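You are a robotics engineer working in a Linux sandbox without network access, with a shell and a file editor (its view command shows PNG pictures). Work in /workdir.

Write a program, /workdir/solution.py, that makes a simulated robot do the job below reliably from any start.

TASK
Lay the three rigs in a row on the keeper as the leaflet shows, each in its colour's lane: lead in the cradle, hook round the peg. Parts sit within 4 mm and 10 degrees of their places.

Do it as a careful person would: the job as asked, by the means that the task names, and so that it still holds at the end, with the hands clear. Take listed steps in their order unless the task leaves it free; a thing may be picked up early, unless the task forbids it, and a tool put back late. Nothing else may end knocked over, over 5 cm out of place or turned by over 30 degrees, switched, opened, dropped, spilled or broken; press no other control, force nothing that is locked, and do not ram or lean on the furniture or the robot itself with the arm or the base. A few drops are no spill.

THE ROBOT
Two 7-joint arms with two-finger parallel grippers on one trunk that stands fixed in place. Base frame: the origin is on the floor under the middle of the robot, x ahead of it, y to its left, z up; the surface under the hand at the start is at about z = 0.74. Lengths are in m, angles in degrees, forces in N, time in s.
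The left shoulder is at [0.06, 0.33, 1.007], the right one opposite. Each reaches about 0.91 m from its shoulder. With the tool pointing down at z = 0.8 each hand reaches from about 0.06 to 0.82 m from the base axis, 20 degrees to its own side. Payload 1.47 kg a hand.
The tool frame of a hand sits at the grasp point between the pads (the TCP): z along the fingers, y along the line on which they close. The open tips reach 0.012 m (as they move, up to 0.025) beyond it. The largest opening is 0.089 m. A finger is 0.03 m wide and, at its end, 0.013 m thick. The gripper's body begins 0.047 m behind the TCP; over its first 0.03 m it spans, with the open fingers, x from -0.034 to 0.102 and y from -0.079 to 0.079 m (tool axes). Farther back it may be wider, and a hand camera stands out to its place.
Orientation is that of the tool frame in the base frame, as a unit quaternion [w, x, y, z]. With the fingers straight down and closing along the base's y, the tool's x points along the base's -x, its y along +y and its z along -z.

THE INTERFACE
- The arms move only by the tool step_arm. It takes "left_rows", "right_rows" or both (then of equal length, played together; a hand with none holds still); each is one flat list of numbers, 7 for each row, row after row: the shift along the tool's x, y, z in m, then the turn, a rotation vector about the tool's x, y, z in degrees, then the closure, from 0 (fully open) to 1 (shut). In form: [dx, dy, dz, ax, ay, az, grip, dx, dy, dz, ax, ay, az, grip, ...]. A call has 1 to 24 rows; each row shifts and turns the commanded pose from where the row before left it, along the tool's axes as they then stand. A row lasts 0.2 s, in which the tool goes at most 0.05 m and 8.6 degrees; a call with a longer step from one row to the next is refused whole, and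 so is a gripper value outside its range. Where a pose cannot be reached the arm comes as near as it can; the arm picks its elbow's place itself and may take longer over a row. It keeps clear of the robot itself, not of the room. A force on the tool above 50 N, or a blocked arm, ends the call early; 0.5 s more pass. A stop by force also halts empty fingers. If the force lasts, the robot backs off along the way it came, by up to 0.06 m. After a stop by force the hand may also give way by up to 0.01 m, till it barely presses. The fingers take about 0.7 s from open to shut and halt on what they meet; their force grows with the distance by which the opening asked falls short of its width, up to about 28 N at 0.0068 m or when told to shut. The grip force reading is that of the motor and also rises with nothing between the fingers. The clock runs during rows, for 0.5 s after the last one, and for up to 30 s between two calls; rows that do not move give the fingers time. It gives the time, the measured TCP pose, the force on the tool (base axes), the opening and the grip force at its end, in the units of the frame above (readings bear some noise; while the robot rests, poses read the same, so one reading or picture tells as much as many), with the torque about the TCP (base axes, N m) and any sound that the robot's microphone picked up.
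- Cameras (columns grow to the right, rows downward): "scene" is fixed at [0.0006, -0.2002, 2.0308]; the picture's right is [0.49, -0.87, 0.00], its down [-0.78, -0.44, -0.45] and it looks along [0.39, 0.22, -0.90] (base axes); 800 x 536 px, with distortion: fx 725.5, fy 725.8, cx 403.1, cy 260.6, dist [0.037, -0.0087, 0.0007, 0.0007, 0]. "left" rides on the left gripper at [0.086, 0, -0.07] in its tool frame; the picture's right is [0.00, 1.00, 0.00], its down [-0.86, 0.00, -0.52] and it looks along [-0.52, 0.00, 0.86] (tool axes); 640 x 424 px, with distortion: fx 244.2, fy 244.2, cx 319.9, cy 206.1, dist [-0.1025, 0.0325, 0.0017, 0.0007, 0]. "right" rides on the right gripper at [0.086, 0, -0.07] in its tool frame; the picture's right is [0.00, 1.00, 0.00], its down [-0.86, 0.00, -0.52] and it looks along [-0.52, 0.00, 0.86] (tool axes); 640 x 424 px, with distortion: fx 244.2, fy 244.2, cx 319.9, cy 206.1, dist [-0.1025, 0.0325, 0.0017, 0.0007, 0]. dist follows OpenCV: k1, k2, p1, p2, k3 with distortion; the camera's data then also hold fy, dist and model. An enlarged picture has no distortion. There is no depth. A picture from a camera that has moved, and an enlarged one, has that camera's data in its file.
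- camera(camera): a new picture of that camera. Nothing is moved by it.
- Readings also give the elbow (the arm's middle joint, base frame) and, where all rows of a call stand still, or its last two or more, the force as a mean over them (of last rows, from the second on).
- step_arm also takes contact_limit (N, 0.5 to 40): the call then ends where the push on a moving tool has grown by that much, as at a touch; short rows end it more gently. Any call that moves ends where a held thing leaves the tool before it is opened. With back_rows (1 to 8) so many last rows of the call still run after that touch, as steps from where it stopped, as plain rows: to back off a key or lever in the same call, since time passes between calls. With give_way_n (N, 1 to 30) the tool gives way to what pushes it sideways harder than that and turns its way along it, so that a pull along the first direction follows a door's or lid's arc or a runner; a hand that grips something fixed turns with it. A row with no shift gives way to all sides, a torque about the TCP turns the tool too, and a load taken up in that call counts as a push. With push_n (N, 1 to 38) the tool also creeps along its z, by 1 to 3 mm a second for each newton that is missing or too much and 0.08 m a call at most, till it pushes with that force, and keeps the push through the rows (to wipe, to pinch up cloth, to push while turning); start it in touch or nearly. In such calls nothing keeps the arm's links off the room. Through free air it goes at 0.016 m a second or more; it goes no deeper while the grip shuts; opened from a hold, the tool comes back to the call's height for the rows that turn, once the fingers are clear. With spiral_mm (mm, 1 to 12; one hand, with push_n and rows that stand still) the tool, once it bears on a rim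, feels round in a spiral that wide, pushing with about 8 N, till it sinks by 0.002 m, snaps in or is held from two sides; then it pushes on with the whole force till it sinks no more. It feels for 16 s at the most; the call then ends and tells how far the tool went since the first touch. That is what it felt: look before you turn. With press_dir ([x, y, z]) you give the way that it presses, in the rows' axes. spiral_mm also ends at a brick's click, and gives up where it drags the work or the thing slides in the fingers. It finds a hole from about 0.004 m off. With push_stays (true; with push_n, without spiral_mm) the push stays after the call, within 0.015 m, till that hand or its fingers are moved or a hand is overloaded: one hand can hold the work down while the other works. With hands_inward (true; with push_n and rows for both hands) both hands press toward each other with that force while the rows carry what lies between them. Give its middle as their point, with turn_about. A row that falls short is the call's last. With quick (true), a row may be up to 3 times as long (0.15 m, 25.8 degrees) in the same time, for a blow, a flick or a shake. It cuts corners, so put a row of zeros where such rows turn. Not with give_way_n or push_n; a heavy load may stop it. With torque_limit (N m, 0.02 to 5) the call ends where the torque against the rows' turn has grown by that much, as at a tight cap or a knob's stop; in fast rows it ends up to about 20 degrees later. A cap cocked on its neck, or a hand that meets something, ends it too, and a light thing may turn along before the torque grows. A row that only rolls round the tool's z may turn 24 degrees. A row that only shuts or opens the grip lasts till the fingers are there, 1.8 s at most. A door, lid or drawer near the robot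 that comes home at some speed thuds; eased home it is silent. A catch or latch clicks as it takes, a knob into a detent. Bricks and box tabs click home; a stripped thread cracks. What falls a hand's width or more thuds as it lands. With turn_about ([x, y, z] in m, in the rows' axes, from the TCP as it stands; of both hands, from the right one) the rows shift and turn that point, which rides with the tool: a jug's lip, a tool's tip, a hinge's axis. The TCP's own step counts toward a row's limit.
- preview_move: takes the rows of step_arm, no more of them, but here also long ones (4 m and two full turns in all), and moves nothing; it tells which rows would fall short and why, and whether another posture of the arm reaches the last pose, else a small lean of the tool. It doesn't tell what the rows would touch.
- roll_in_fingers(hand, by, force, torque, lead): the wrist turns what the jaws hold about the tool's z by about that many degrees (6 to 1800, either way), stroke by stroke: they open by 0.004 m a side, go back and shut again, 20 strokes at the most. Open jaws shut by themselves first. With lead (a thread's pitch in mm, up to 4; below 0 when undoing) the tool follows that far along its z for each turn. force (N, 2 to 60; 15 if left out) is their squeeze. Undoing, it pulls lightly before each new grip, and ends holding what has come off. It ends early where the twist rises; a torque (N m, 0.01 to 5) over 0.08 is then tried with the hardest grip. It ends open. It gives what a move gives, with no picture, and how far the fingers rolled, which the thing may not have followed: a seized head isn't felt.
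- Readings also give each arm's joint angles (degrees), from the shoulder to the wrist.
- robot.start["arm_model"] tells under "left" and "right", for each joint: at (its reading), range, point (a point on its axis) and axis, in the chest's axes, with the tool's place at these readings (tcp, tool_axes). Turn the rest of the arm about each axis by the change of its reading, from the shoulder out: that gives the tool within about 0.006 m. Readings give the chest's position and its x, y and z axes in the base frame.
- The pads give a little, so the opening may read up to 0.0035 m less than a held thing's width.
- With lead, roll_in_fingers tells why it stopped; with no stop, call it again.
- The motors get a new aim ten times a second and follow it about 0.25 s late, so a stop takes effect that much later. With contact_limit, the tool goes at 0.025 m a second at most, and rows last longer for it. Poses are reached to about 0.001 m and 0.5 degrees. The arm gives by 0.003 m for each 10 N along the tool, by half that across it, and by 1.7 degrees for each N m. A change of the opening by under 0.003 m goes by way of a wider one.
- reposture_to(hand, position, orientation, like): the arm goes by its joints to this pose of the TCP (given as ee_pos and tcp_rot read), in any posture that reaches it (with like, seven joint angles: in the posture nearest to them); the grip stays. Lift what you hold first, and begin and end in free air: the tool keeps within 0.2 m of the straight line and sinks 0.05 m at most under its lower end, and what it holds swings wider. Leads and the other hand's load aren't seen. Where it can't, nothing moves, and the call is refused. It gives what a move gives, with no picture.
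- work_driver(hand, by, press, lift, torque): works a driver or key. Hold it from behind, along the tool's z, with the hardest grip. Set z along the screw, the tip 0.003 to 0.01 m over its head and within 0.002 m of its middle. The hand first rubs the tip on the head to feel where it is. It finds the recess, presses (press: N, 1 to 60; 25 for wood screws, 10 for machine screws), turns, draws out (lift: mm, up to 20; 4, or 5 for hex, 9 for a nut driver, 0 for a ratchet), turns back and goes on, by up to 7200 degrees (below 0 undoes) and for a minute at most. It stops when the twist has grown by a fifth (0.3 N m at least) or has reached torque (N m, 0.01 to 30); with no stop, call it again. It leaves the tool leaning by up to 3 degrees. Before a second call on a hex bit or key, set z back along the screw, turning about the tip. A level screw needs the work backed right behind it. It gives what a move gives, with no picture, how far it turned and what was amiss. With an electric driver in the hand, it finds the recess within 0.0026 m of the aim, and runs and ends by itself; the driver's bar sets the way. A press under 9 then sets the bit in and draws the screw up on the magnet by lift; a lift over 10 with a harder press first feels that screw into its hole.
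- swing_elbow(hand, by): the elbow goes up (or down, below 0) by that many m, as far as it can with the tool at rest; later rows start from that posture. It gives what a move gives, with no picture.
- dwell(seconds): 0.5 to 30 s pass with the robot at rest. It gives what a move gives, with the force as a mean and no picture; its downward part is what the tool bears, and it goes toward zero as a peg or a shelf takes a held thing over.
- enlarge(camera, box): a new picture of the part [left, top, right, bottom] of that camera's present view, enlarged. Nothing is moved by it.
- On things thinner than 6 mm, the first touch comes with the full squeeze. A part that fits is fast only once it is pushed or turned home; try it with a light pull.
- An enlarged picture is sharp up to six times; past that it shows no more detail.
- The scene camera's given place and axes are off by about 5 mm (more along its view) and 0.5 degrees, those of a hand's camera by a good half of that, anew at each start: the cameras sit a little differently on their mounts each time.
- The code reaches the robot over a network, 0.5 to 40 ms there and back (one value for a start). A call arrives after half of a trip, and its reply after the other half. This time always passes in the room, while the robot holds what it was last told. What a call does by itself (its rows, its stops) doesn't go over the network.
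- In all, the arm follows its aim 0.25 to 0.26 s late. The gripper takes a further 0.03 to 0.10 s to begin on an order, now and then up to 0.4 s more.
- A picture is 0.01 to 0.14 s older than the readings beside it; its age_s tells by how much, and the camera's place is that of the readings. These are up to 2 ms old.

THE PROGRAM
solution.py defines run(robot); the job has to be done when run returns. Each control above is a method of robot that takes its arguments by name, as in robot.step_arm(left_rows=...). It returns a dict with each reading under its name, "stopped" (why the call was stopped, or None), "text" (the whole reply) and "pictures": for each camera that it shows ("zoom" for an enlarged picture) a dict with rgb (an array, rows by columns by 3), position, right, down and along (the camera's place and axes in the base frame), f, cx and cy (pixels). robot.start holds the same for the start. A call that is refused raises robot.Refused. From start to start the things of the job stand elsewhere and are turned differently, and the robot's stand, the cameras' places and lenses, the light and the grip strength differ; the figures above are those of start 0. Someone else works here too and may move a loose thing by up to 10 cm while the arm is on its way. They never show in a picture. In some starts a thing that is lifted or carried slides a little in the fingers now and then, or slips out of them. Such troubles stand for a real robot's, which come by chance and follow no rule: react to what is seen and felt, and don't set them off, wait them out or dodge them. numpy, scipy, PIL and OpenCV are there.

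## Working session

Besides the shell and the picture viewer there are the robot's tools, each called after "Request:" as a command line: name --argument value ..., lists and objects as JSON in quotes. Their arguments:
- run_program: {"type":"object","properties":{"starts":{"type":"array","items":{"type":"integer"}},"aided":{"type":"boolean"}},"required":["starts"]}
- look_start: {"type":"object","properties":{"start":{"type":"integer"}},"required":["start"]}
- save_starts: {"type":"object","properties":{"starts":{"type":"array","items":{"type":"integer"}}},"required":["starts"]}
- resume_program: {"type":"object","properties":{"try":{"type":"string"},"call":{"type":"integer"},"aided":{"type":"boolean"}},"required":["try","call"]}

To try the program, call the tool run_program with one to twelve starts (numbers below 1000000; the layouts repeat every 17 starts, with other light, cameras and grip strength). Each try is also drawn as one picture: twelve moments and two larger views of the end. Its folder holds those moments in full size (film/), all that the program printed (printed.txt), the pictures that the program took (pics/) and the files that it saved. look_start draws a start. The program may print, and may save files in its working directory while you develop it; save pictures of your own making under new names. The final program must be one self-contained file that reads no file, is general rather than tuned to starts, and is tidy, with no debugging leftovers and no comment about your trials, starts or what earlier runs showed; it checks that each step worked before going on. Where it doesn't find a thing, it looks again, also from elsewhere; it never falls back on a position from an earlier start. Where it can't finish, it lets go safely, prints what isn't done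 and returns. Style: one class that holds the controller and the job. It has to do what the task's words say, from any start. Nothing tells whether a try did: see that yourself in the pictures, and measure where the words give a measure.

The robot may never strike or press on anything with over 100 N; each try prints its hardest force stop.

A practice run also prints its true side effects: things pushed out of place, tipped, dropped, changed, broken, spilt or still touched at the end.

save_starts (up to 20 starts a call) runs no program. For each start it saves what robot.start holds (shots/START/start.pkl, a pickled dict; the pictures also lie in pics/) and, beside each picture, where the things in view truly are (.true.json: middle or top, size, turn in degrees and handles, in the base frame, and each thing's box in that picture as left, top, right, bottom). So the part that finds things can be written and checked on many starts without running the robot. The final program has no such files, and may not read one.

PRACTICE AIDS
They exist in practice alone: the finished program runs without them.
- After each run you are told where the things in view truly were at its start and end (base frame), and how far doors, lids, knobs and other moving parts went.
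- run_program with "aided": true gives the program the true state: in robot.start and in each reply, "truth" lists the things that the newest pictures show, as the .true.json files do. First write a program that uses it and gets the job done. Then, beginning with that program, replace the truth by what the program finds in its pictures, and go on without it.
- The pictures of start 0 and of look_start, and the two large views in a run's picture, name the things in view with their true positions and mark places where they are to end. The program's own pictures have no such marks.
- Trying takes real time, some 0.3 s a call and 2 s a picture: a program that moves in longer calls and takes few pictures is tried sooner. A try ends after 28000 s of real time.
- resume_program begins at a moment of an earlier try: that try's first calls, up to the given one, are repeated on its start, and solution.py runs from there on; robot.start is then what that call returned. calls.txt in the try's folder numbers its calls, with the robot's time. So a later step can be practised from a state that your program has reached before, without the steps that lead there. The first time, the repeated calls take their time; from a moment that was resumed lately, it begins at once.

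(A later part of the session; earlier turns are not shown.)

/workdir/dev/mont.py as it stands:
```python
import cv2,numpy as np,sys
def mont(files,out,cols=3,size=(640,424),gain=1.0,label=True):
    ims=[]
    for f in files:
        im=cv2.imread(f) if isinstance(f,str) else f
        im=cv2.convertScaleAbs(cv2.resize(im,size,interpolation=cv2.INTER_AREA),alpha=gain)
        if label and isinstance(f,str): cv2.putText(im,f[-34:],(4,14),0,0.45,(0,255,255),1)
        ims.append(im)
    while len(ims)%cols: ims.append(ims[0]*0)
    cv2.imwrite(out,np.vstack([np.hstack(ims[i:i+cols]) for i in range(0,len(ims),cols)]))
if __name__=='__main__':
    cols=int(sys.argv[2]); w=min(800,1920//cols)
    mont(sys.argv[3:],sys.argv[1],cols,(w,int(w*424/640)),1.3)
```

Request:
run_program --starts '[9,10,11,12,13,14,15,16]' --aided true

```text
start 9: the program ran to its end; ended at 79 s after 41 calls; force stops 0; side effects: none; picture: runs/006_start9/film.png
truly, at the start (base frame, m): red beaded hook middle [0.527, 0.146, 0.754], turned 140.0 degrees; red lead weight middle [0.601, 0.033, 0.757], turned 166.0 degrees; yellow beaded hook middle [0.413, 0.154, 0.745], turned -108.0 degrees; yellow lead weight middle [0.395, 0.012, 0.748], turned 139.0 degrees; blue beaded hook middle [0.57, 0.263, 0.745], turned -77.0 degrees; blue lead weight middle [0.607, 0.132, 0.757], turned 180.0 degrees; yellow rig braid middle [0.423, 0.062, 0.745]; rig parts board middle [0.579, 0.045, 0.747], turned -94.0 degrees; red rig braid middle [0.558, 0.092, 0.75]; rig keeper middle [0.51, -0.33, 0.753], turned -90.0 degrees; blue rig braid middle [0.574, 0.149, 0.75]
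truly, at the end (base frame, m): red beaded hook middle [0.527, 0.146, 0.754], turned 140.0 degrees; red lead weight middle [0.601, 0.033, 0.757], turned 166.0 degrees; yellow beaded hook middle [0.413, 0.154, 0.745], turned -108.0 degrees; yellow lead weight middle [0.395, 0.012, 0.748], turned 139.0 degrees; blue beaded hook middle [0.57, 0.263, 0.745], turned -77.0 degrees; blue lead weight middle [0.607, 0.132, 0.757], turned 180.0 degrees; blue rig braid middle [0.574, 0.149, 0.75]; red rig braid middle [0.558, 0.092, 0.75]; rig parts board middle [0.579, 0.045, 0.747], turned -94.0 degrees; yellow rig braid middle [0.423, 0.062, 0.745]; rig keeper middle [0.51, -0.33, 0.753], turned -90.0 degrees; rig leaflet middle [0.889, -0.12, 0.873], turned -83.0 degrees
like [-38.4 -33.5   0.  128.6   0.   84.9 -38.4] 7.993605777301127e-14
None 3.0 [0.2996, 0.5202, 1.0804] [-36.1, -33.6, -1.7, 128.6, -0.9, 84.9, -37.1]
like [ 26.6 -14.4   0.  110.1  -0.   84.3 -63.4] 1.3357925876533727e-10
None 5.4 [0.4203, -0.1503, 1.1006] [25.7, -14.3, 0.7, 110.0, 0.0, 84.4, -63.5]
7.7 [0.4515, 0.0484, 1.1205] [-0.092, 0.702, 0.7, 0.092] [31.7, 5.5, 8.1, 88.6, 10.9, 76.5, -51.8] [0.1243, -0.2836, 1.2945] [-0.3, -0.1, -0.3] 0.0887
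short right [ 0.4484 -0.1999  1.0957] [0.45, -0.2, 1.1]
10.2 [0.4484, -0.1999, 1.0957] [-0.092, 0.702, 0.701, 0.092] [18.6, -16.5, -7.1, 114.5, 12.8, 79.0, -80.2] [0.032, -0.3477, 1.3057] [0.4, 0.2, 0.0] 0.0887
short right [ 0.5136 -0.2776  0.8802] [np.float64(0.51), np.float64(-0.28), 0.88]
12.1 [0.5136, -0.2776, 0.8802] [-0.002, 0.706, 0.708, 0.002] [15.0, 4.0, -8.6, 127.6, 1.2, 48.5, -84.6] [0.1312, -0.3197, 1.2952] [0.2, 0.2, 0.4] 0.0887
short right [ 0.5077 -0.2825  0.8846] [np.float64(0.51), np.float64(-0.28), 0.88]
15.8 [0.5077, -0.2825, 0.8846] [0.003, 1.0, 0.002, -0.002] [16.4, 2.6, -10.3, 128.3, 0.3, 49.3, 5.7] [0.1256, -0.3192, 1.2971] [0.5, -0.2, -0.4] 0.0887
18.7 [0.5108, -0.2992, 0.8802] [0.001, -0.705, 0.709, -0.001] [16.6, 3.1, -12.7, 128.6, 0.9, 48.2, 93.6] [0.1262, -0.3196, 1.2934] [0.9, 0.6, 0.6] 0.0887
short right [0.6124 0.0147 0.8536] [0.60909032 0.01470938 0.852     ]
short right [0.4791 0.1081 0.8424] [0.42686685 0.13958783 0.84      ]
short right [0.3789 0.0204 0.9456] [0.37849923 0.02330153 0.943     ]

start 10: the program ran to its end; ended at 79 s after 41 calls; force stops 0; side effects: none; picture: runs/006_start10/film.png
truly, at the start (base frame, m): red beaded hook middle [0.416, 0.01, 0.745], turned -45.0 degrees; red lead weight middle [0.616, -0.017, 0.757], turned -86.0 degrees; yellow beaded hook middle [0.347, 0.192, 0.745], turned 122.0 degrees; yellow lead weight middle [0.39, 0.063, 0.748], turned 22.0 degrees; blue beaded hook middle [0.656, 0.255, 0.75], turned 121.0 degrees; blue lead weight middle [0.486, 0.271, 0.748], turned -139.0 degrees; red rig braid middle [0.522, -0.027, 0.75]; rig keeper middle [0.51, -0.28, 0.753], turned -90.0 degrees; yellow rig braid middle [0.333, 0.135, 0.732]; blue rig braid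 middle [0.562, 0.299, 0.742]; rig parts board middle [0.561, 0.082, 0.747], turned -82.0 degrees
truly, at the end (base frame, m): red beaded hook middle [0.416, 0.01, 0.745], turned -45.0 degrees; red lead weight middle [0.616, -0.017, 0.757], turned -86.0 degrees; yellow beaded hook middle [0.347, 0.192, 0.745], turned 122.0 degrees; yellow lead weight middle [0.39, 0.063, 0.748], turned 22.0 degrees; blue beaded hook middle [0.656, 0.255, 0.75], turned 121.0 degrees; blue lead weight middle [0.486, 0.271, 0.748], turned -139.0 degrees; blue rig braid middle [0.562, 0.299, 0.742]; rig parts board middle [0.561, 0.082, 0.747], turned -82.0 degrees; yellow rig braid middle [0.333, 0.135, 0.732]; rig keeper middle [0.51, -0.28, 0.753], turned -90.0 degrees; red rig braid middle [0.522, -0.027, 0.75]
like [-38.4 -33.5   0.  128.6   0.   84.9 -38.4] 3.2862601528904634e-13
None 3.2 [0.2996, 0.5201, 1.0797] [-36.2, -33.5, -1.6, 128.7, -0.8, 84.8, -37.4]
like [ 26.6 -14.4   0.  110.1   0.   84.3 -63.4] 1.2957968031912515e-10
None 5.6 [0.4197, -0.1496, 1.1] [26.9, -14.4, -0.2, 110.2, -0.1, 84.3, -63.3]
7.1 [0.4506, 0.0487, 1.1219] [-0.089, 0.703, 0.7, 0.091] [32.9, 5.6, 7.1, 88.1, 10.7, 76.9, -51.5] [0.1241, -0.2823, 1.295] [-0.3, -0.2, -0.1] 0.089
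9.0 [0.4515, -0.1996, 1.1014] [-0.091, 0.702, 0.7, 0.092] [19.7, -16.0, -8.0, 113.1, 12.6, 79.6, -79.9] [0.0341, -0.3469, 1.3025] [1.1, 0.1, 0.4] 0.089
10.7 [0.5119, -0.2291, 0.8808] [-0.002, 0.707, 0.707, 0.001] [18.5, 5.2, -6.1, 125.9, 1.0, 49.0, -78.3] [0.1378, -0.3107, 1.2945] [0.1, 0.5, 0.0] 0.089
13.7 [0.5102, -0.2299, 0.8805] [-0.001, 1.0, -0.001, 0.002] [21.3, 4.6, -8.8, 126.7, 1.0, 48.5, 11.9] [0.1322, -0.3112, 1.2968] [0.1, 0.4, 1.0] 0.089
16.7 [0.5095, -0.2495, 0.8804] [0.001, -0.707, 0.707, -0.002] [22.5, 4.0, -12.4, 127.6, 0.9, 48.4, 99.5] [0.1312, -0.3104, 1.2927] [1.3, -0.5, 0.0] 0.089
short right [0.4369 0.1213 0.8436] [0.36258624 0.17946728 0.84      ]

start 11: the program ran to its end; ended at 73 s after 41 calls; force stops 0; side effects: none; picture: runs/006_start11/film.png
truly, at the start (base frame, m): red beaded hook middle [0.567, 0.1, 0.753], turned -155.0 degrees; red lead weight middle [0.479, -0.115, 0.757], turned -43.0 degrees; yellow beaded hook middle [0.25, 0.07, 0.75], turned 86.0 degrees; yellow lead weight middle [0.287, -0.073, 0.757], turned 174.0 degrees; blue beaded hook middle [0.289, 0.038, 0.754], turned 140.0 degrees; blue lead weight middle [0.352, 0.016, 0.757], turned 92.0 degrees; red rig braid middle [0.497, -0.004, 0.751]; rig parts board middle [0.401, 0.018, 0.747], turned -88.0 degrees; rig keeper middle [0.36, -0.33, 0.753], turned -90.0 degrees; yellow rig braid middle [0.298, 0.017, 0.75]; blue rig braid middle [0.327, 0.046, 0.75]; rig leaflet middle [0.716, -0.256, 0.873], turned -93.0 degrees
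truly, at the end (base frame, m): red beaded hook middle [0.567, 0.1, 0.753], turned -155.0 degrees; red lead weight middle [0.479, -0.115, 0.757], turned -43.0 degrees; yellow beaded hook middle [0.25, 0.07, 0.75], turned 86.0 degrees; yellow lead weight middle [0.287, -0.073, 0.757], turned 174.0 degrees; blue beaded hook middle [0.289, 0.038, 0.754], turned 140.0 degrees; blue lead weight middle [0.352, 0.016, 0.757], turned 92.0 degrees; red rig braid middle [0.497, -0.004, 0.751]; rig parts board middle [0.401, 0.018, 0.747], turned -88.0 degrees; rig keeper middle [0.36, -0.33, 0.753], turned -90.0 degrees; blue rig braid middle [0.327, 0.046, 0.75]; yellow rig braid middle [0.298, 0.017, 0.75]; rig leaflet middle [0.716, -0.256, 0.873], turned -93.0 degrees
like [-38.4 -33.5   0.  128.7   0.   84.8 -38.4] 2.886579864025407e-13
None 3.1 [0.2999, 0.5208, 1.0804] [-36.1, -33.2, -1.8, 128.3, -0.9, 85.2, -37.6]
like [ 26.6 -14.4   0.  110.1  -0.   84.3 -63.4] 1.3070600157760737e-10
None 5.4 [0.4199, -0.1499, 1.0999] [28.2, -14.3, -1.4, 110.0, -0.3, 84.5, -62.9]
7.7 [0.449, 0.0493, 1.1226] [-0.093, 0.701, 0.701, 0.092] [34.0, 5.3, 5.7, 88.5, 11.4, 76.8, -52.0] [0.1211, -0.2816, 1.2933] [-0.2, 0.6, -0.5] 0.0889
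short right [ 0.4484 -0.1976  1.1012] [0.45, -0.2, 1.1]
10.2 [0.4484, -0.1976, 1.1012] [-0.093, 0.701, 0.701, 0.092] [21.1, -16.3, -8.9, 113.4, 12.4, 79.8, -79.5] [0.032, -0.3491, 1.3032] [-0.2, 0.5, 1.1] 0.0889
short right [ 0.3614 -0.2831  0.8813] [np.float64(0.36), np.float64(-0.28), 0.88]
12.0 [0.3614, -0.2831, 0.8813] [0.001, 0.705, 0.709, 0.001] [14.9, -26.2, -6.2, 156.9, -3.7, 49.0, -78.6] [-0.0193, -0.3553, 1.2909] [-0.4, -0.6, -0.5] 0.0889
15.8 [0.3611, -0.2783, 0.8782] [0.0, 1.0, -0.003, -0.001] [-0.5, -25.7, 10.5, 156.8, 6.0, 48.8, 5.4] [-0.0217, -0.3201, 1.292] [0.0, 0.3, 0.0] 0.0889
18.7 [0.361, -0.2989, 0.8782] [0.0, -0.705, 0.71, 0.0] [-18.1, -28.4, 24.6, 157.1, 14.9, 50.1, 84.5] [-0.0249, -0.2772, 1.2867] [0.5, 0.2, 0.1] 0.0889
short right [ 0.4867 -0.1339  0.8491] [ 0.48490201 -0.13410932  0.852     ]
short right [0.3202 0.0185 0.8467] [0.266301   0.05841218 0.845     ]
short right [0.3145 0.0211 0.8468] [0.23071881 0.07531372 0.845     ]
short right [0.3134 0.008  0.8465] [ 0.29946309 -0.08864198  0.852     ]
short right [ 0.3516 -0.2784  1.0028] [0.35, -0.28, 1.0]

start 12: the program ran to its end; ended at 83 s after 41 calls; force stops 0; side effects: none; picture: runs/006_start12/film.png
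truly, at the start (base frame, m): red beaded hook middle [0.562, -0.046, 0.75], turned -146.0 degrees; red lead weight middle [0.418, -0.006, 0.757], turned -41.0 degrees; yellow beaded hook middle [0.377, 0.189, 0.754], turned 96.0 degrees; yellow lead weight middle [0.422, 0.039, 0.757], turned -164.0 degrees; blue beaded hook middle [0.36, 0.166, 0.754], turned -72.0 degrees; blue lead weight middle [0.355, 0.038, 0.757], turned 14.0 degrees; yellow rig braid middle [0.401, 0.132, 0.75]; rig parts board middle [0.425, 0.117, 0.747], turned -93.0 degrees; blue rig braid middle [0.342, 0.082, 0.754]; red rig braid middle [0.486, 0.005, 0.75]; rig keeper middle [0.41, -0.28, 0.753], turned -90.0 degrees
truly, at the end (base frame, m): red beaded hook middle [0.562, -0.046, 0.75], turned -146.0 degrees; red lead weight middle [0.418, -0.006, 0.757], turned -41.0 degrees; yellow beaded hook middle [0.377, 0.189, 0.754], turned 96.0 degrees; yellow lead weight middle [0.422, 0.039, 0.757], turned -164.0 degrees; blue beaded hook middle [0.36, 0.166, 0.754], turned -72.0 degrees; blue lead weight middle [0.355, 0.038, 0.757], turned 14.0 degrees; yellow rig braid middle [0.401, 0.132, 0.75]; rig parts board middle [0.425, 0.117, 0.747], turned -93.0 degrees; rig keeper middle [0.41, -0.28, 0.753], turned -90.0 degrees; blue rig braid middle [0.342, 0.082, 0.754]; red rig braid middle [0.486, 0.005, 0.75]; rig leaflet middle [0.772, -0.124, 0.873], turned -80.0 degrees
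like [-38.4 -33.5   0.  128.7   0.   84.8 -38.4] 8.770761894538737e-14
None 3.0 [0.2997, 0.5196, 1.0801] [-37.3, -33.4, -0.7, 128.5, -0.4, 85.0, -38.0]
like [ 26.6 -14.4   0.  110.1  -0.   84.3 -63.4] 1.302224994503831e-10
None 5.2 [0.42, -0.1504, 1.1006] [28.3, -14.6, -1.6, 110.3, -0.1, 84.2, -63.0]
7.5 [0.4514, 0.0498, 1.1224] [-0.091, 0.702, 0.7, 0.091] [34.1, 5.7, 5.7, 87.9, 11.0, 77.0, -51.7] [0.127, -0.2807, 1.2927] [-0.4, -0.7, 1.1] 0.0886
short right [ 0.4511 -0.1965  1.0994] [0.45, -0.2, 1.1]
10.2 [0.4511, -0.1965, 1.0994] [-0.092, 0.702, 0.7, 0.092] [21.1, -15.9, -8.9, 113.4, 12.4, 79.2, -79.5] [0.0317, -0.3488, 1.3027] [0.5, -0.3, 1.1] 0.0886
short right [ 0.4082 -0.2359  0.8813] [np.float64(0.41), np.float64(-0.23000000000000004), 0.88]
11.9 [0.4082, -0.2359, 0.8813] [-0.001, 0.706, 0.708, 0.001] [18.7, -13.9, -3.6, 146.7, -1.1, 47.2, -74.2] [0.0414, -0.3385, 1.305] [0.0, -0.8, 0.5] 0.0886
short right [ 0.4119 -0.2271  0.8799] [np.float64(0.41), np.float64(-0.23000000000000004), 0.88]
14.9 [0.4119, -0.2271, 0.8799] [-0.001, 1.0, -0.001, 0.0] [8.9, -12.7, 7.3, 145.7, 2.3, 46.8, 14.6] [0.0461, -0.3271, 1.304] [-0.1, 0.1, 0.0] 0.0886
17.8 [0.4093, -0.2511, 0.8803] [0.001, 0.708, -0.706, 0.0] [-3.2, -14.7, 15.9, 147.1, 5.4, 47.3, 98.3] [0.0337, -0.3131, 1.3037] [0.0, -0.2, 0.3] 0.0886
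short right [0.3349 0.0491 0.9534] [0.33745988 0.04760959 0.952     ]
stopped stopped in row 7 (right hand): the arm was blocked (forearm on something outside); the commanded pose is now the measured one
short right [ 0.3437 -0.1526  0.9804] [0.35, -0.28, 1.0]
short left [0.4168 0.2782 0.9501] [0.42, 0.28, 0.95]

start 13: the program ran to its end; ended at 85 s after 41 calls; force stops 0; side effects: none; picture: runs/006_start13/film.png
truly, at the start (base frame, m): red beaded hook middle [0.61, 0.208, 0.756], turned -67.0 degrees; red lead weight middle [0.6, 0.086, 0.758], turned -127.0 degrees; yellow beaded hook middle [0.495, 0.135, 0.756], turned 17.0 degrees; yellow lead weight middle [0.415, -0.034, 0.757], turned 159.0 degrees; blue beaded hook middle [0.461, 0.17, 0.754], turned -57.0 degrees; blue lead weight middle [0.499, 0.068, 0.757], turned 8.0 degrees; rig keeper middle [0.51, -0.28, 0.753], turned -90.0 degrees; blue rig braid middle [0.506, 0.091, 0.751]; rig parts board middle [0.509, 0.092, 0.747], turned -88.0 degrees; yellow rig braid middle [0.48, 0.049, 0.751]; red rig braid middle [0.609, 0.104, 0.75]
truly, at the end (base frame, m): red beaded hook middle [0.61, 0.208, 0.756], turned -67.0 degrees; red lead weight middle [0.6, 0.086, 0.758], turned -127.0 degrees; yellow beaded hook middle [0.495, 0.135, 0.756], turned 17.0 degrees; yellow lead weight middle [0.415, -0.034, 0.757], turned 159.0 degrees; blue beaded hook middle [0.461, 0.17, 0.754], turned -57.0 degrees; blue lead weight middle [0.499, 0.068, 0.757], turned 8.0 degrees; red rig braid middle [0.609, 0.104, 0.75]; blue rig braid middle [0.506, 0.091, 0.751]; rig parts board middle [0.509, 0.092, 0.747], turned -88.0 degrees; yellow rig braid middle [0.48, 0.049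, 0.751]; rig keeper middle [0.51, -0.28, 0.753], turned -90.0 degrees; rig leaflet middle [0.908, -0.103, 0.873], turned -90.0 degrees
like [-38.4 -33.5   0.  128.6  -0.   84.9 -38.4] 2.375877272697835e-13
None 3.1 [0.2995, 0.5204, 1.0798] [-36.7, -33.6, -1.3, 128.7, -0.6, 84.8, -37.5]
like [ 26.5 -14.4   0.  110.1  -0.   84.3 -63.5] 1.303990249112985e-10
None 8.2 [0.4198, -0.1499, 1.1001] [23.9, -14.7, 2.2, 110.4, 0.7, 84.0, -64.0]
short right [0.4494 0.0479 1.1221] [0.45, 0.05, 1.12]
10.5 [0.4494, 0.0479, 1.1221] [-0.092, 0.701, 0.701, 0.092] [30.0, 5.2, 9.9, 88.8, 10.9, 76.7, -51.9] [0.1218, -0.2822, 1.2947] [0.0, -0.1, -0.2] 0.0889
short right [ 0.4496 -0.1967  1.0969] [0.45, -0.2, 1.1]
13.0 [0.4496, -0.1967, 1.0969] [-0.093, 0.701, 0.701, 0.092] [20.2, -16.2, -8.1, 114.0, 12.6, 79.1, -79.8] [0.0318, -0.3475, 1.3027] [-0.2, -0.2, 0.2] 0.0889
14.8 [0.5123, -0.2308, 0.88] [-0.001, 0.706, 0.708, 0.001] [18.7, 5.1, -6.6, 126.2, 1.1, 48.7, -78.6] [0.1356, -0.3118, 1.2935] [-0.1, -0.1, 0.8] 0.0889
18.5 [0.5105, -0.2314, 0.881] [0.0, 1.0, 0.001, 0.002] [21.6, 4.6, -9.3, 126.6, 0.9, 48.6, 11.6] [0.1324, -0.3085, 1.2948] [-0.1, 1.0, 0.0] 0.0889
21.5 [0.5108, -0.2513, 0.8806] [-0.001, -0.706, 0.708, -0.002] [22.8, 4.2, -13.0, 127.3, 1.0, 48.7, 99.3] [0.1305, -0.313, 1.2949] [0.0, 0.6, -0.4] 0.0889
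short right [0.5115 0.0492 0.8546] [0.50965624 0.05107533 0.852     ]
stopped stopped in row 7 (right hand): the arm was blocked (forearm on something outside); the commanded pose is now the measured one
short right [ 0.3978 -0.1428  0.9803] [0.35, -0.28, 1.0]
short left [0.4219 0.282  0.9521] [0.42, 0.28, 0.95]
short left [0.5991 0.1864 0.8479] [0.60234416 0.18952331 0.851     ]

start 14: the program ran to its end; ended at 69 s after 41 calls; force stops 0; side effects: none; picture: runs/006_start14/film.png
truly, at the start (base frame, m): red beaded hook middle [0.77, -0.038, 0.745], turned -97.0 degrees; red lead weight middle [0.706, -0.073, 0.757], turned 99.0 degrees; yellow beaded hook middle [0.546, 0.086, 0.754], turned 20.0 degrees; yellow lead weight middle [0.462, -0.081, 0.757], turned -85.0 degrees; blue beaded hook middle [0.502, 0.235, 0.745], turned -58.0 degrees; blue lead weight middle [0.399, 0.141, 0.748], turned -107.0 degrees; blue rig braid middle [0.459, 0.175, 0.744]; rig keeper middle [0.56, -0.33, 0.753], turned -90.0 degrees; yellow rig braid middle [0.511, 0.026, 0.753]; rig parts board middle [0.576, 0.021, 0.747], turned -89.0 degrees; red rig braid middle [0.707, -0.055, 0.748]
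truly, at the end (base frame, m): red beaded hook middle [0.77, -0.038, 0.745], turned -97.0 degrees; red lead weight middle [0.706, -0.073, 0.757], turned 99.0 degrees; yellow beaded hook middle [0.546, 0.086, 0.754], turned 20.0 degrees; yellow lead weight middle [0.462, -0.081, 0.757], turned -85.0 degrees; blue beaded hook middle [0.502, 0.235, 0.745], turned -58.0 degrees; blue lead weight middle [0.399, 0.141, 0.748], turned -107.0 degrees; blue rig braid middle [0.459, 0.175, 0.744]; yellow rig braid middle [0.511, 0.026, 0.753]; rig parts board middle [0.576, 0.021, 0.747], turned -89.0 degrees; rig keeper middle [0.56, -0.33, 0.753], turned -90.0 degrees; red rig braid middle [0.707, -0.055, 0.748]
like [-38.4 -33.5   0.  128.7   0.   84.9 -38.4] 1.7763568394002505e-13
None 3.2 [0.3, 0.52, 1.0797] [-36.7, -33.7, -1.1, 128.9, -0.7, 84.6, -37.3]
like [ 26.6 -14.4   0.  110.2   0.   84.3 -63.4] 1.327199461442774e-10
None 5.7 [0.4199, -0.1502, 1.1] [27.9, -14.4, -1.2, 110.1, -0.3, 84.3, -63.1]
short right [0.4519 0.0528 1.1193] [0.45, 0.05, 1.12]
7.5 [0.4519, 0.0528, 1.1193] [-0.092, 0.701, 0.701, 0.094] [33.8, 5.9, 6.2, 88.3, 11.1, 76.2, -51.8] [0.1236, -0.2801, 1.2912] [0.4, -0.6, 0.7] 0.0885
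short right [ 0.4491 -0.2034  1.1025] [0.45, -0.2, 1.1]
9.4 [0.4491, -0.2034, 1.1025] [-0.094, 0.7, 0.702, 0.092] [20.3, -16.3, -9.1, 113.2, 12.5, 80.3, -80.4] [0.0331, -0.3486, 1.3036] [0.0, 1.7, 0.4] 0.0885
short right [ 0.5619 -0.2825  0.8779] [np.float64(0.56), np.float64(-0.28), 0.88]
11.4 [0.5619, -0.2825, 0.8779] [0.001, 0.707, 0.707, -0.002] [16.2, 12.7, -11.3, 116.8, 2.9, 50.8, -86.6] [0.1713, -0.307, 1.278] [0.1, 0.2, -0.2] 0.0885
short right [ 0.5555 -0.2782  0.8811] [np.float64(0.56), np.float64(-0.28), 0.88]
14.5 [0.5555, -0.2782, 0.8811] [-0.001, 1.0, -0.002, -0.002] [23.7, 11.8, -18.6, 117.9, 5.0, 51.2, 2.5] [0.1637, -0.3027, 1.2869] [0.2, 0.4, 0.6] 0.0885
17.5 [0.5603, -0.2991, 0.8806] [-0.001, 0.708, -0.706, 0.001] [32.5, 13.3, -30.5, 117.5, 8.6, 51.2, 87.1] [0.1696, -0.2922, 1.2821] [0.7, -0.8, 0.5] 0.0885
short right [0.4228 0.0702 0.845 ] [0.41295724 0.12667536 0.843     ]
short right [0.3807 0.1476 0.9407] [0.38098517 0.1496871  0.943     ]
short right [ 0.3541 -0.2793  1.0038] [0.35, -0.28, 1.0]
short left [0.4165 0.2834 0.9489] [0.42, 0.28, 0.95]
short left [0.697  0.0038 0.8631] [ 0.757853   -0.05388868  0.84      ]
short left [0.6997 0.0042 0.8609] [ 0.7759802 -0.018915   0.84     ]
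short left [0.6989 0.0015 0.8609] [ 0.69262841 -0.08787281  0.852     ]
short left [ 0.6977 -0.0031  0.8598] [ 0.71347838 -0.05445077  0.852     ]
short left [0.4911 0.2166 0.8399] [0.49446576 0.21647339 0.84      ]

start 15: the program ran to its end; ended at 84 s after 41 calls; force stops 0; side effects: pressed on wallx- with the arm or base; picture: runs/006_start15/film.png
truly, at the start (base frame, m): red beaded hook middle [0.676, 0.145, 0.745], turned -180.0 degrees; red lead weight middle [0.651, 0.019, 0.757], turned -20.0 degrees; yellow beaded hook middle [0.31, 0.218, 0.745], turned 73.0 degrees; yellow lead weight middle [0.345, 0.064, 0.749], turned -163.0 degrees; blue beaded hook middle [0.427, 0.276, 0.75], turned -58.0 degrees; blue lead weight middle [0.342, 0.144, 0.748], turned 92.0 degrees; blue rig braid middle [0.416, 0.162, 0.75]; yellow rig braid middle [0.347, 0.149, 0.741]; rig parts board middle [0.505, 0.115, 0.747], turned -85.0 degrees; rig keeper middle [0.46, -0.28, 0.753], turned -90.0 degrees; red rig braid middle [0.601, 0.088, 0.75]
truly, at the end (base frame, m): red beaded hook middle [0.676, 0.145, 0.745], turned -180.0 degrees; red lead weight middle [0.651, 0.019, 0.757], turned -20.0 degrees; yellow beaded hook middle [0.31, 0.218, 0.745], turned 73.0 degrees; yellow lead weight middle [0.345, 0.064, 0.749], turned -163.0 degrees; blue beaded hook middle [0.427, 0.276, 0.75], turned -58.0 degrees; blue lead weight middle [0.342, 0.144, 0.748], turned 92.0 degrees; blue rig braid middle [0.416, 0.162, 0.75]; yellow rig braid middle [0.347, 0.149, 0.741]; rig parts board middle [0.505, 0.115, 0.747], turned -85.0 degrees; red rig braid middle [0.601, 0.088, 0.75]; rig keeper middle [0.46, -0.28, 0.753], turned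 -90.0 degrees
like [-38.4 -33.5   0.  128.6  -0.   84.9 -38.4] 2.6201263381153694e-13
None 3.1 [0.2998, 0.5197, 1.0798] [-37.5, -33.6, -0.7, 128.7, -0.3, 84.8, -38.0]
like [ 26.6 -14.4   0.  110.1   0.   84.3 -63.4] 1.3188727887580853e-10
None 5.4 [0.4197, -0.1499, 1.1006] [27.8, -14.7, -1.1, 110.4, -0.2, 84.0, -63.2]
7.7 [0.4502, 0.0496, 1.1201] [-0.092, 0.701, 0.701, 0.091] [33.6, 5.5, 6.2, 88.6, 11.1, 76.6, -51.9] [0.1221, -0.2776, 1.2938] [-0.3, 0.0, 0.5] 0.089
10.3 [0.4512, -0.1988, 1.1001] [-0.092, 0.701, 0.701, 0.091] [20.6, -15.8, -8.6, 113.2, 12.4, 79.6, -79.7] [0.0339, -0.3477, 1.3078] [-0.4, 0.6, 0.5] 0.089
12.7 [0.4608, -0.2315, 0.881] [-0.001, 0.707, 0.708, 0.003] [18.9, -4.1, -5.2, 136.9, -0.2, 46.9, -76.2] [0.0893, -0.3241, 1.3035] [-0.1, -0.6, -0.2] 0.089
15.8 [0.4601, -0.2303, 0.8806] [0.001, 1.0, -0.003, -0.002] [15.2, -3.8, -1.2, 136.5, -0.2, 47.5, 14.4] [0.0896, -0.3222, 1.3016] [-0.1, -0.6, 0.2] 0.089
18.8 [0.4604, -0.2496, 0.8809] [-0.002, 0.708, -0.707, -0.002] [9.9, -4.8, 1.3, 137.5, 0.5, 47.1, 100.8] [0.0845, -0.3254, 1.3027] [0.6, -0.1, 0.3] 0.089
stopped stopped in row 8 (right hand): the arm was blocked (forearm on something outside); the commanded pose is now the measured one
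short right [ 0.3354 -0.0992  0.975 ] [0.35, -0.28, 1.0]
short left [0.665  0.1248 0.8412] [0.66700853 0.12713513 0.84      ]

start 16: the program ran to its end; ended at 76 s after 41 calls; force stops 0; side effects: none; picture: runs/006_start16/film.png
truly, at the start (base frame, m): red beaded hook middle [0.381, 0.148, 0.754], turned 153.0 degrees; red lead weight middle [0.448, 0.037, 0.757], turned -93.0 degrees; yellow beaded hook middle [0.398, 0.21, 0.75], turned 120.0 degrees; yellow lead weight middle [0.503, 0.062, 0.753], turned -27.0 degrees; blue beaded hook middle [0.261, 0.09, 0.754], turned 121.0 degrees; blue lead weight middle [0.31, -0.012, 0.757], turned 156.0 degrees; yellow rig braid middle [0.428, 0.154, 0.748]; red rig braid middle [0.396, 0.094, 0.75]; rig keeper middle [0.36, -0.33, 0.753], turned -90.0 degrees; rig parts board middle [0.351, 0.023, 0.747], turned -91.0 degrees; blue rig braid middle [0.314, 0.066, 0.75]; rig leaflet middle [0.731, -0.232, 0.873], turned -99.0 degrees
truly, at the end (base frame, m): red beaded hook middle [0.381, 0.148, 0.754], turned 153.0 degrees; red lead weight middle [0.448, 0.037, 0.757], turned -93.0 degrees; yellow beaded hook middle [0.398, 0.21, 0.75], turned 120.0 degrees; yellow lead weight middle [0.503, 0.062, 0.753], turned -27.0 degrees; blue beaded hook middle [0.261, 0.09, 0.754], turned 121.0 degrees; blue lead weight middle [0.31, -0.012, 0.757], turned 156.0 degrees; yellow rig braid middle [0.428, 0.154, 0.748]; rig keeper middle [0.36, -0.33, 0.753], turned -90.0 degrees; red rig braid middle [0.396, 0.094, 0.75]; blue rig braid middle [0.314, 0.066, 0.75]; rig parts board middle [0.351, 0.023, 0.747], turned -91.0 degrees; rig leaflet middle [0.731, -0.232, 0.873], turned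 -99.0 degrees
like [-38.4 -33.5   0.  128.6   0.   84.8 -38.4] 2.1760371282653068e-13
None 3.1 [0.3001, 0.5197, 1.0799] [-37.4, -33.6, -0.6, 128.8, -0.5, 84.7, -37.7]
like [ 26.6 -14.4   0.  110.2   0.   84.2 -63.4] 1.3152090527768223e-10
None 5.3 [0.4207, -0.1499, 1.1] [29.3, -14.3, -2.3, 110.1, -0.7, 84.2, -62.6]
7.6 [0.4502, 0.0502, 1.1208] [-0.092, 0.702, 0.701, 0.09] [35.0, 5.7, 4.8, 88.1, 11.3, 76.9, -51.9] [0.1225, -0.2829, 1.2903] [1.4, 0.0, 0.4] 0.0887
10.2 [0.4497, -0.1996, 1.1004] [-0.092, 0.701, 0.701, 0.091] [21.8, -16.2, -9.8, 113.4, 12.0, 79.6, -79.5] [0.0323, -0.3504, 1.305] [0.3, -0.1, -0.1] 0.0887
11.9 [0.3612, -0.2801, 0.8803] [-0.001, 0.706, 0.708, 0.001] [15.9, -25.9, -6.7, 156.8, -3.7, 48.9, -78.0] [-0.0153, -0.3565, 1.2917] [-0.2, 0.1, 0.2] 0.0887
14.9 [0.3598, -0.2796, 0.8799] [-0.002, 1.0, 0.0, 0.001] [0.1, -26.3, 9.5, 157.1, 5.9, 49.0, 4.8] [-0.0203, -0.3212, 1.2955] [-0.8, 0.4, 0.7] 0.0887
18.0 [0.3595, -0.2992, 0.8802] [0.001, -0.705, 0.709, -0.001] [-19.1, -29.3, 25.5, 157.2, 15.8, 50.7, 83.6] [-0.0279, -0.2746, 1.2861] [-0.4, -0.2, 0.4] 0.0887
short right [0.414  0.197  0.8478] [0.41285273 0.1966061  0.845     ]
short right [0.3354 0.0771 0.8482] [0.27726721 0.07836479 0.849     ]
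short right [0.3039 0.0839 0.8486] [0.24173435 0.0953698  0.849     ]
short right [0.314  0.0314 0.8497] [ 0.32333764 -0.02690327  0.852     ]
short right [0.3134 0.0325 0.8496] [ 0.2923695  -0.00255725  0.852     ]
short right [0.3126 0.0317 0.8783] [0.3134 0.0325 0.9496]
```

```bash
cd /workdir; mkdir -p data; for i in $(seq 0 16); do d=$(ls -d runs/00[56]_start$i); ln -sfn ../$d data/s$i; done; python3 dev/mont.py pics/a.png 3 data/s{0,1,2,3,4,5,6,7,8}/ovz.png;  python3 dev/mont.py pics/b.png 3 data/s{9,10,11,12,13,14,15,16}/ovz.png data/s15/film/10*.png
```

```text
(no output)
```

View /workdir/pics/a.png

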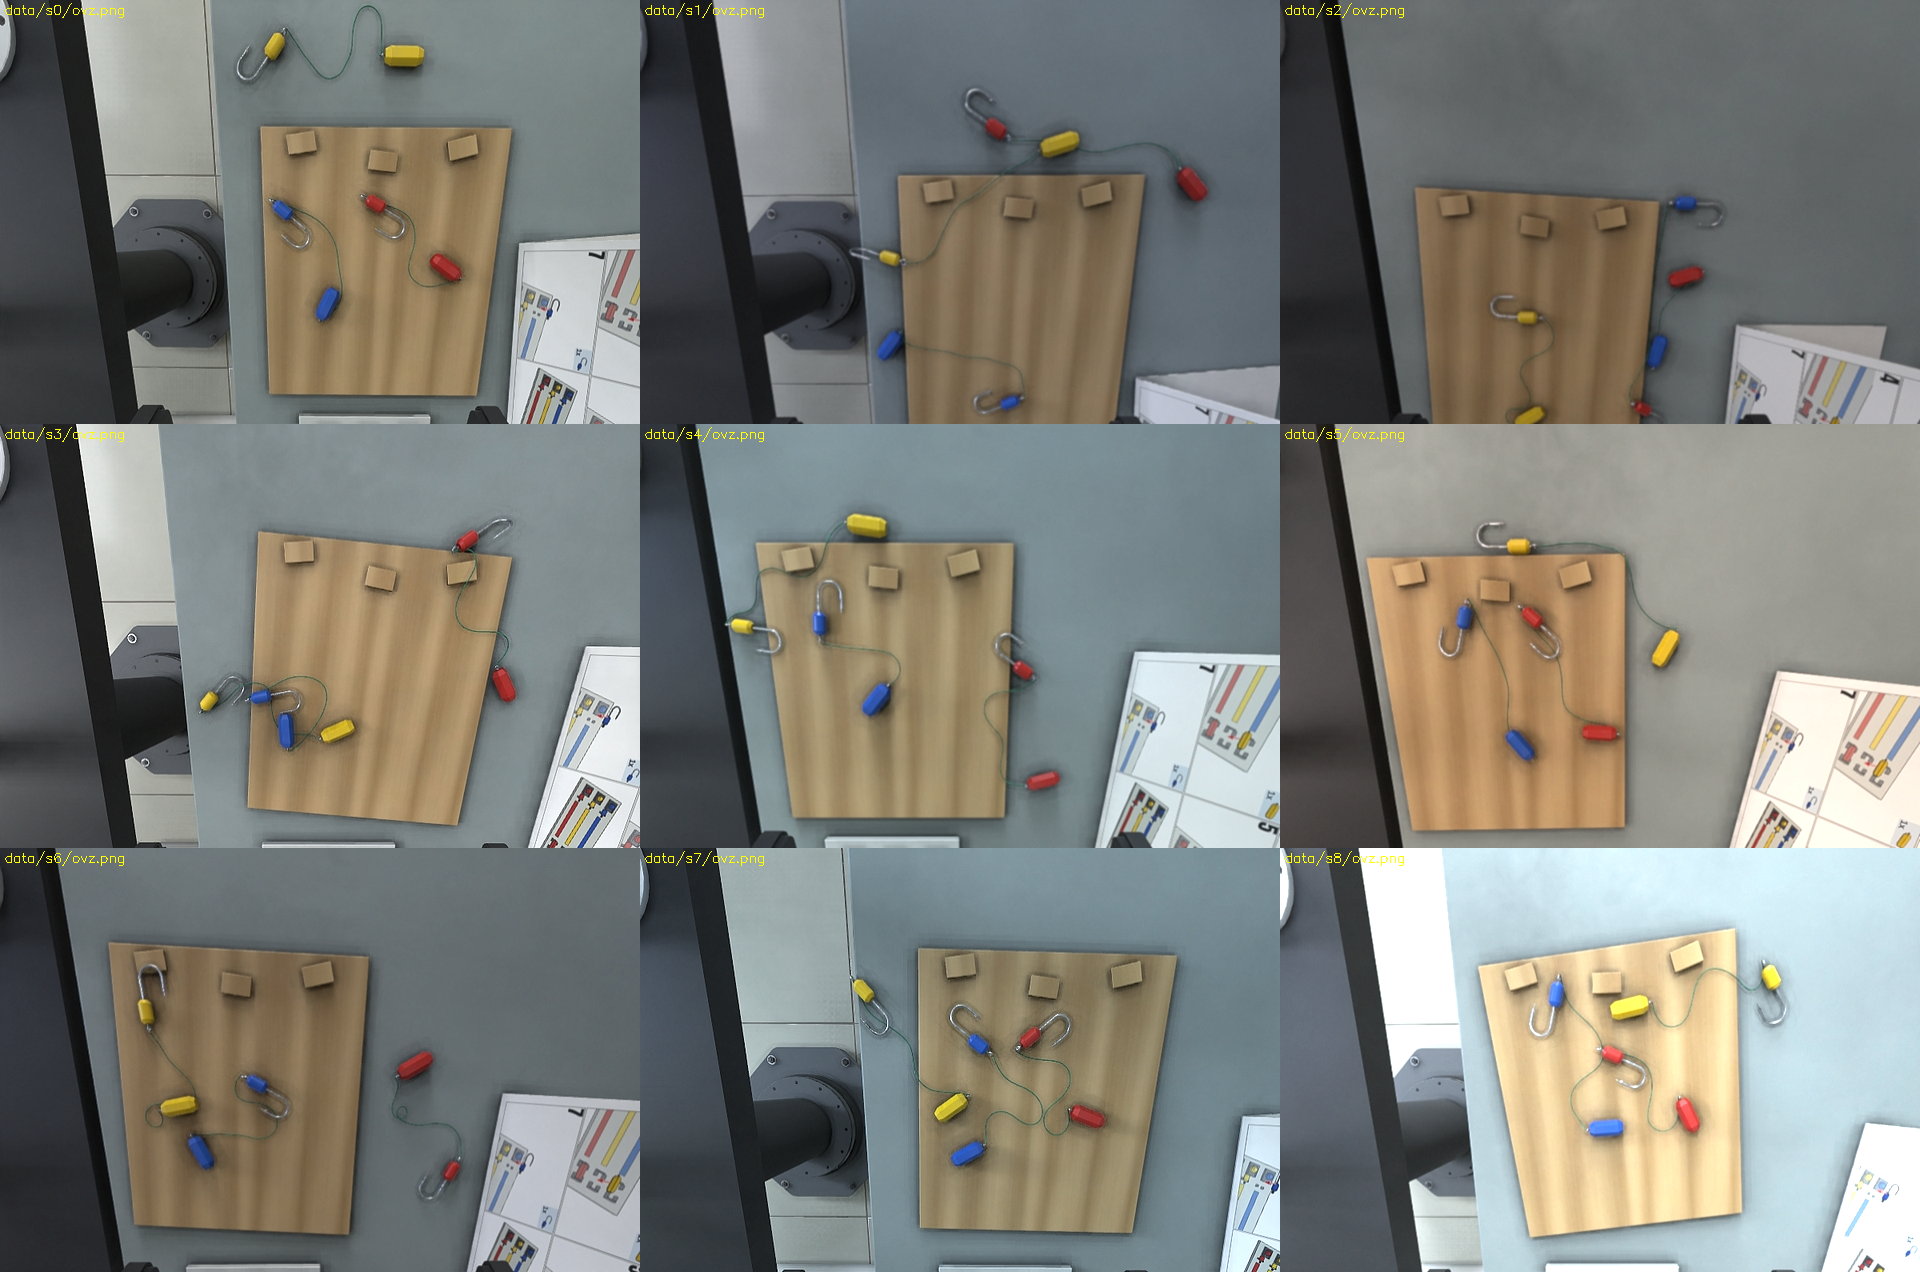

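View /workdir/pics/b.png

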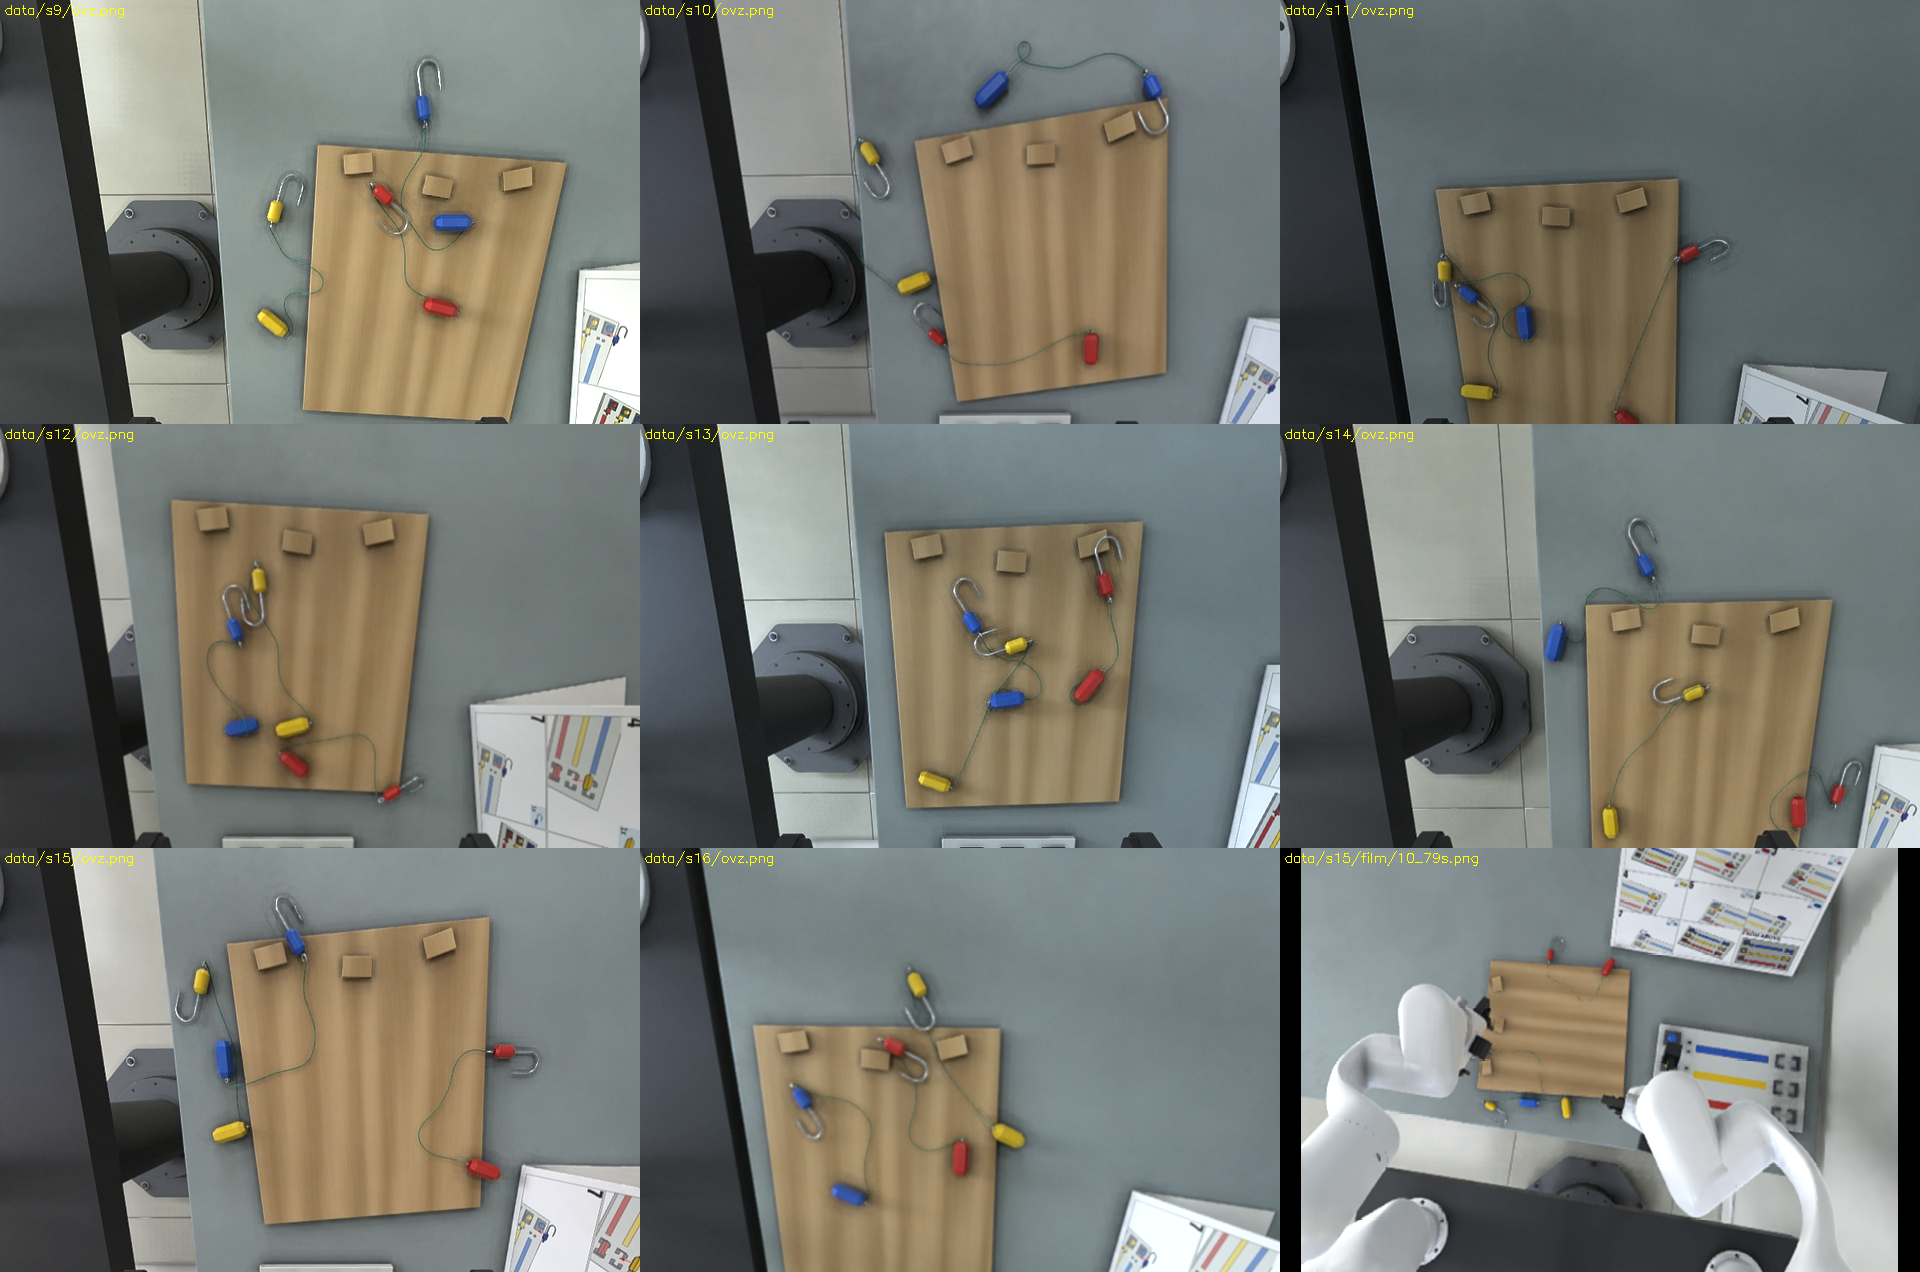

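```bash
cd /workdir; python3 dev/mont.py pics/a.png 4 data/s1/yellow_hook{0,1}.png data/s2/red_hook{0,1}.png data/s3/{red,blue}_hook{0,1}.png data/s12/{red,yellow}_hook{0,1}.png data/s13/yellow_hook{0,1}.png data/s15/blue_hook{0,1}.png data/s8/yellow_{hook,lead}0.png data/s11/red_hook0.png data/s6/red_hook0.png
```

```text
(no output)
```

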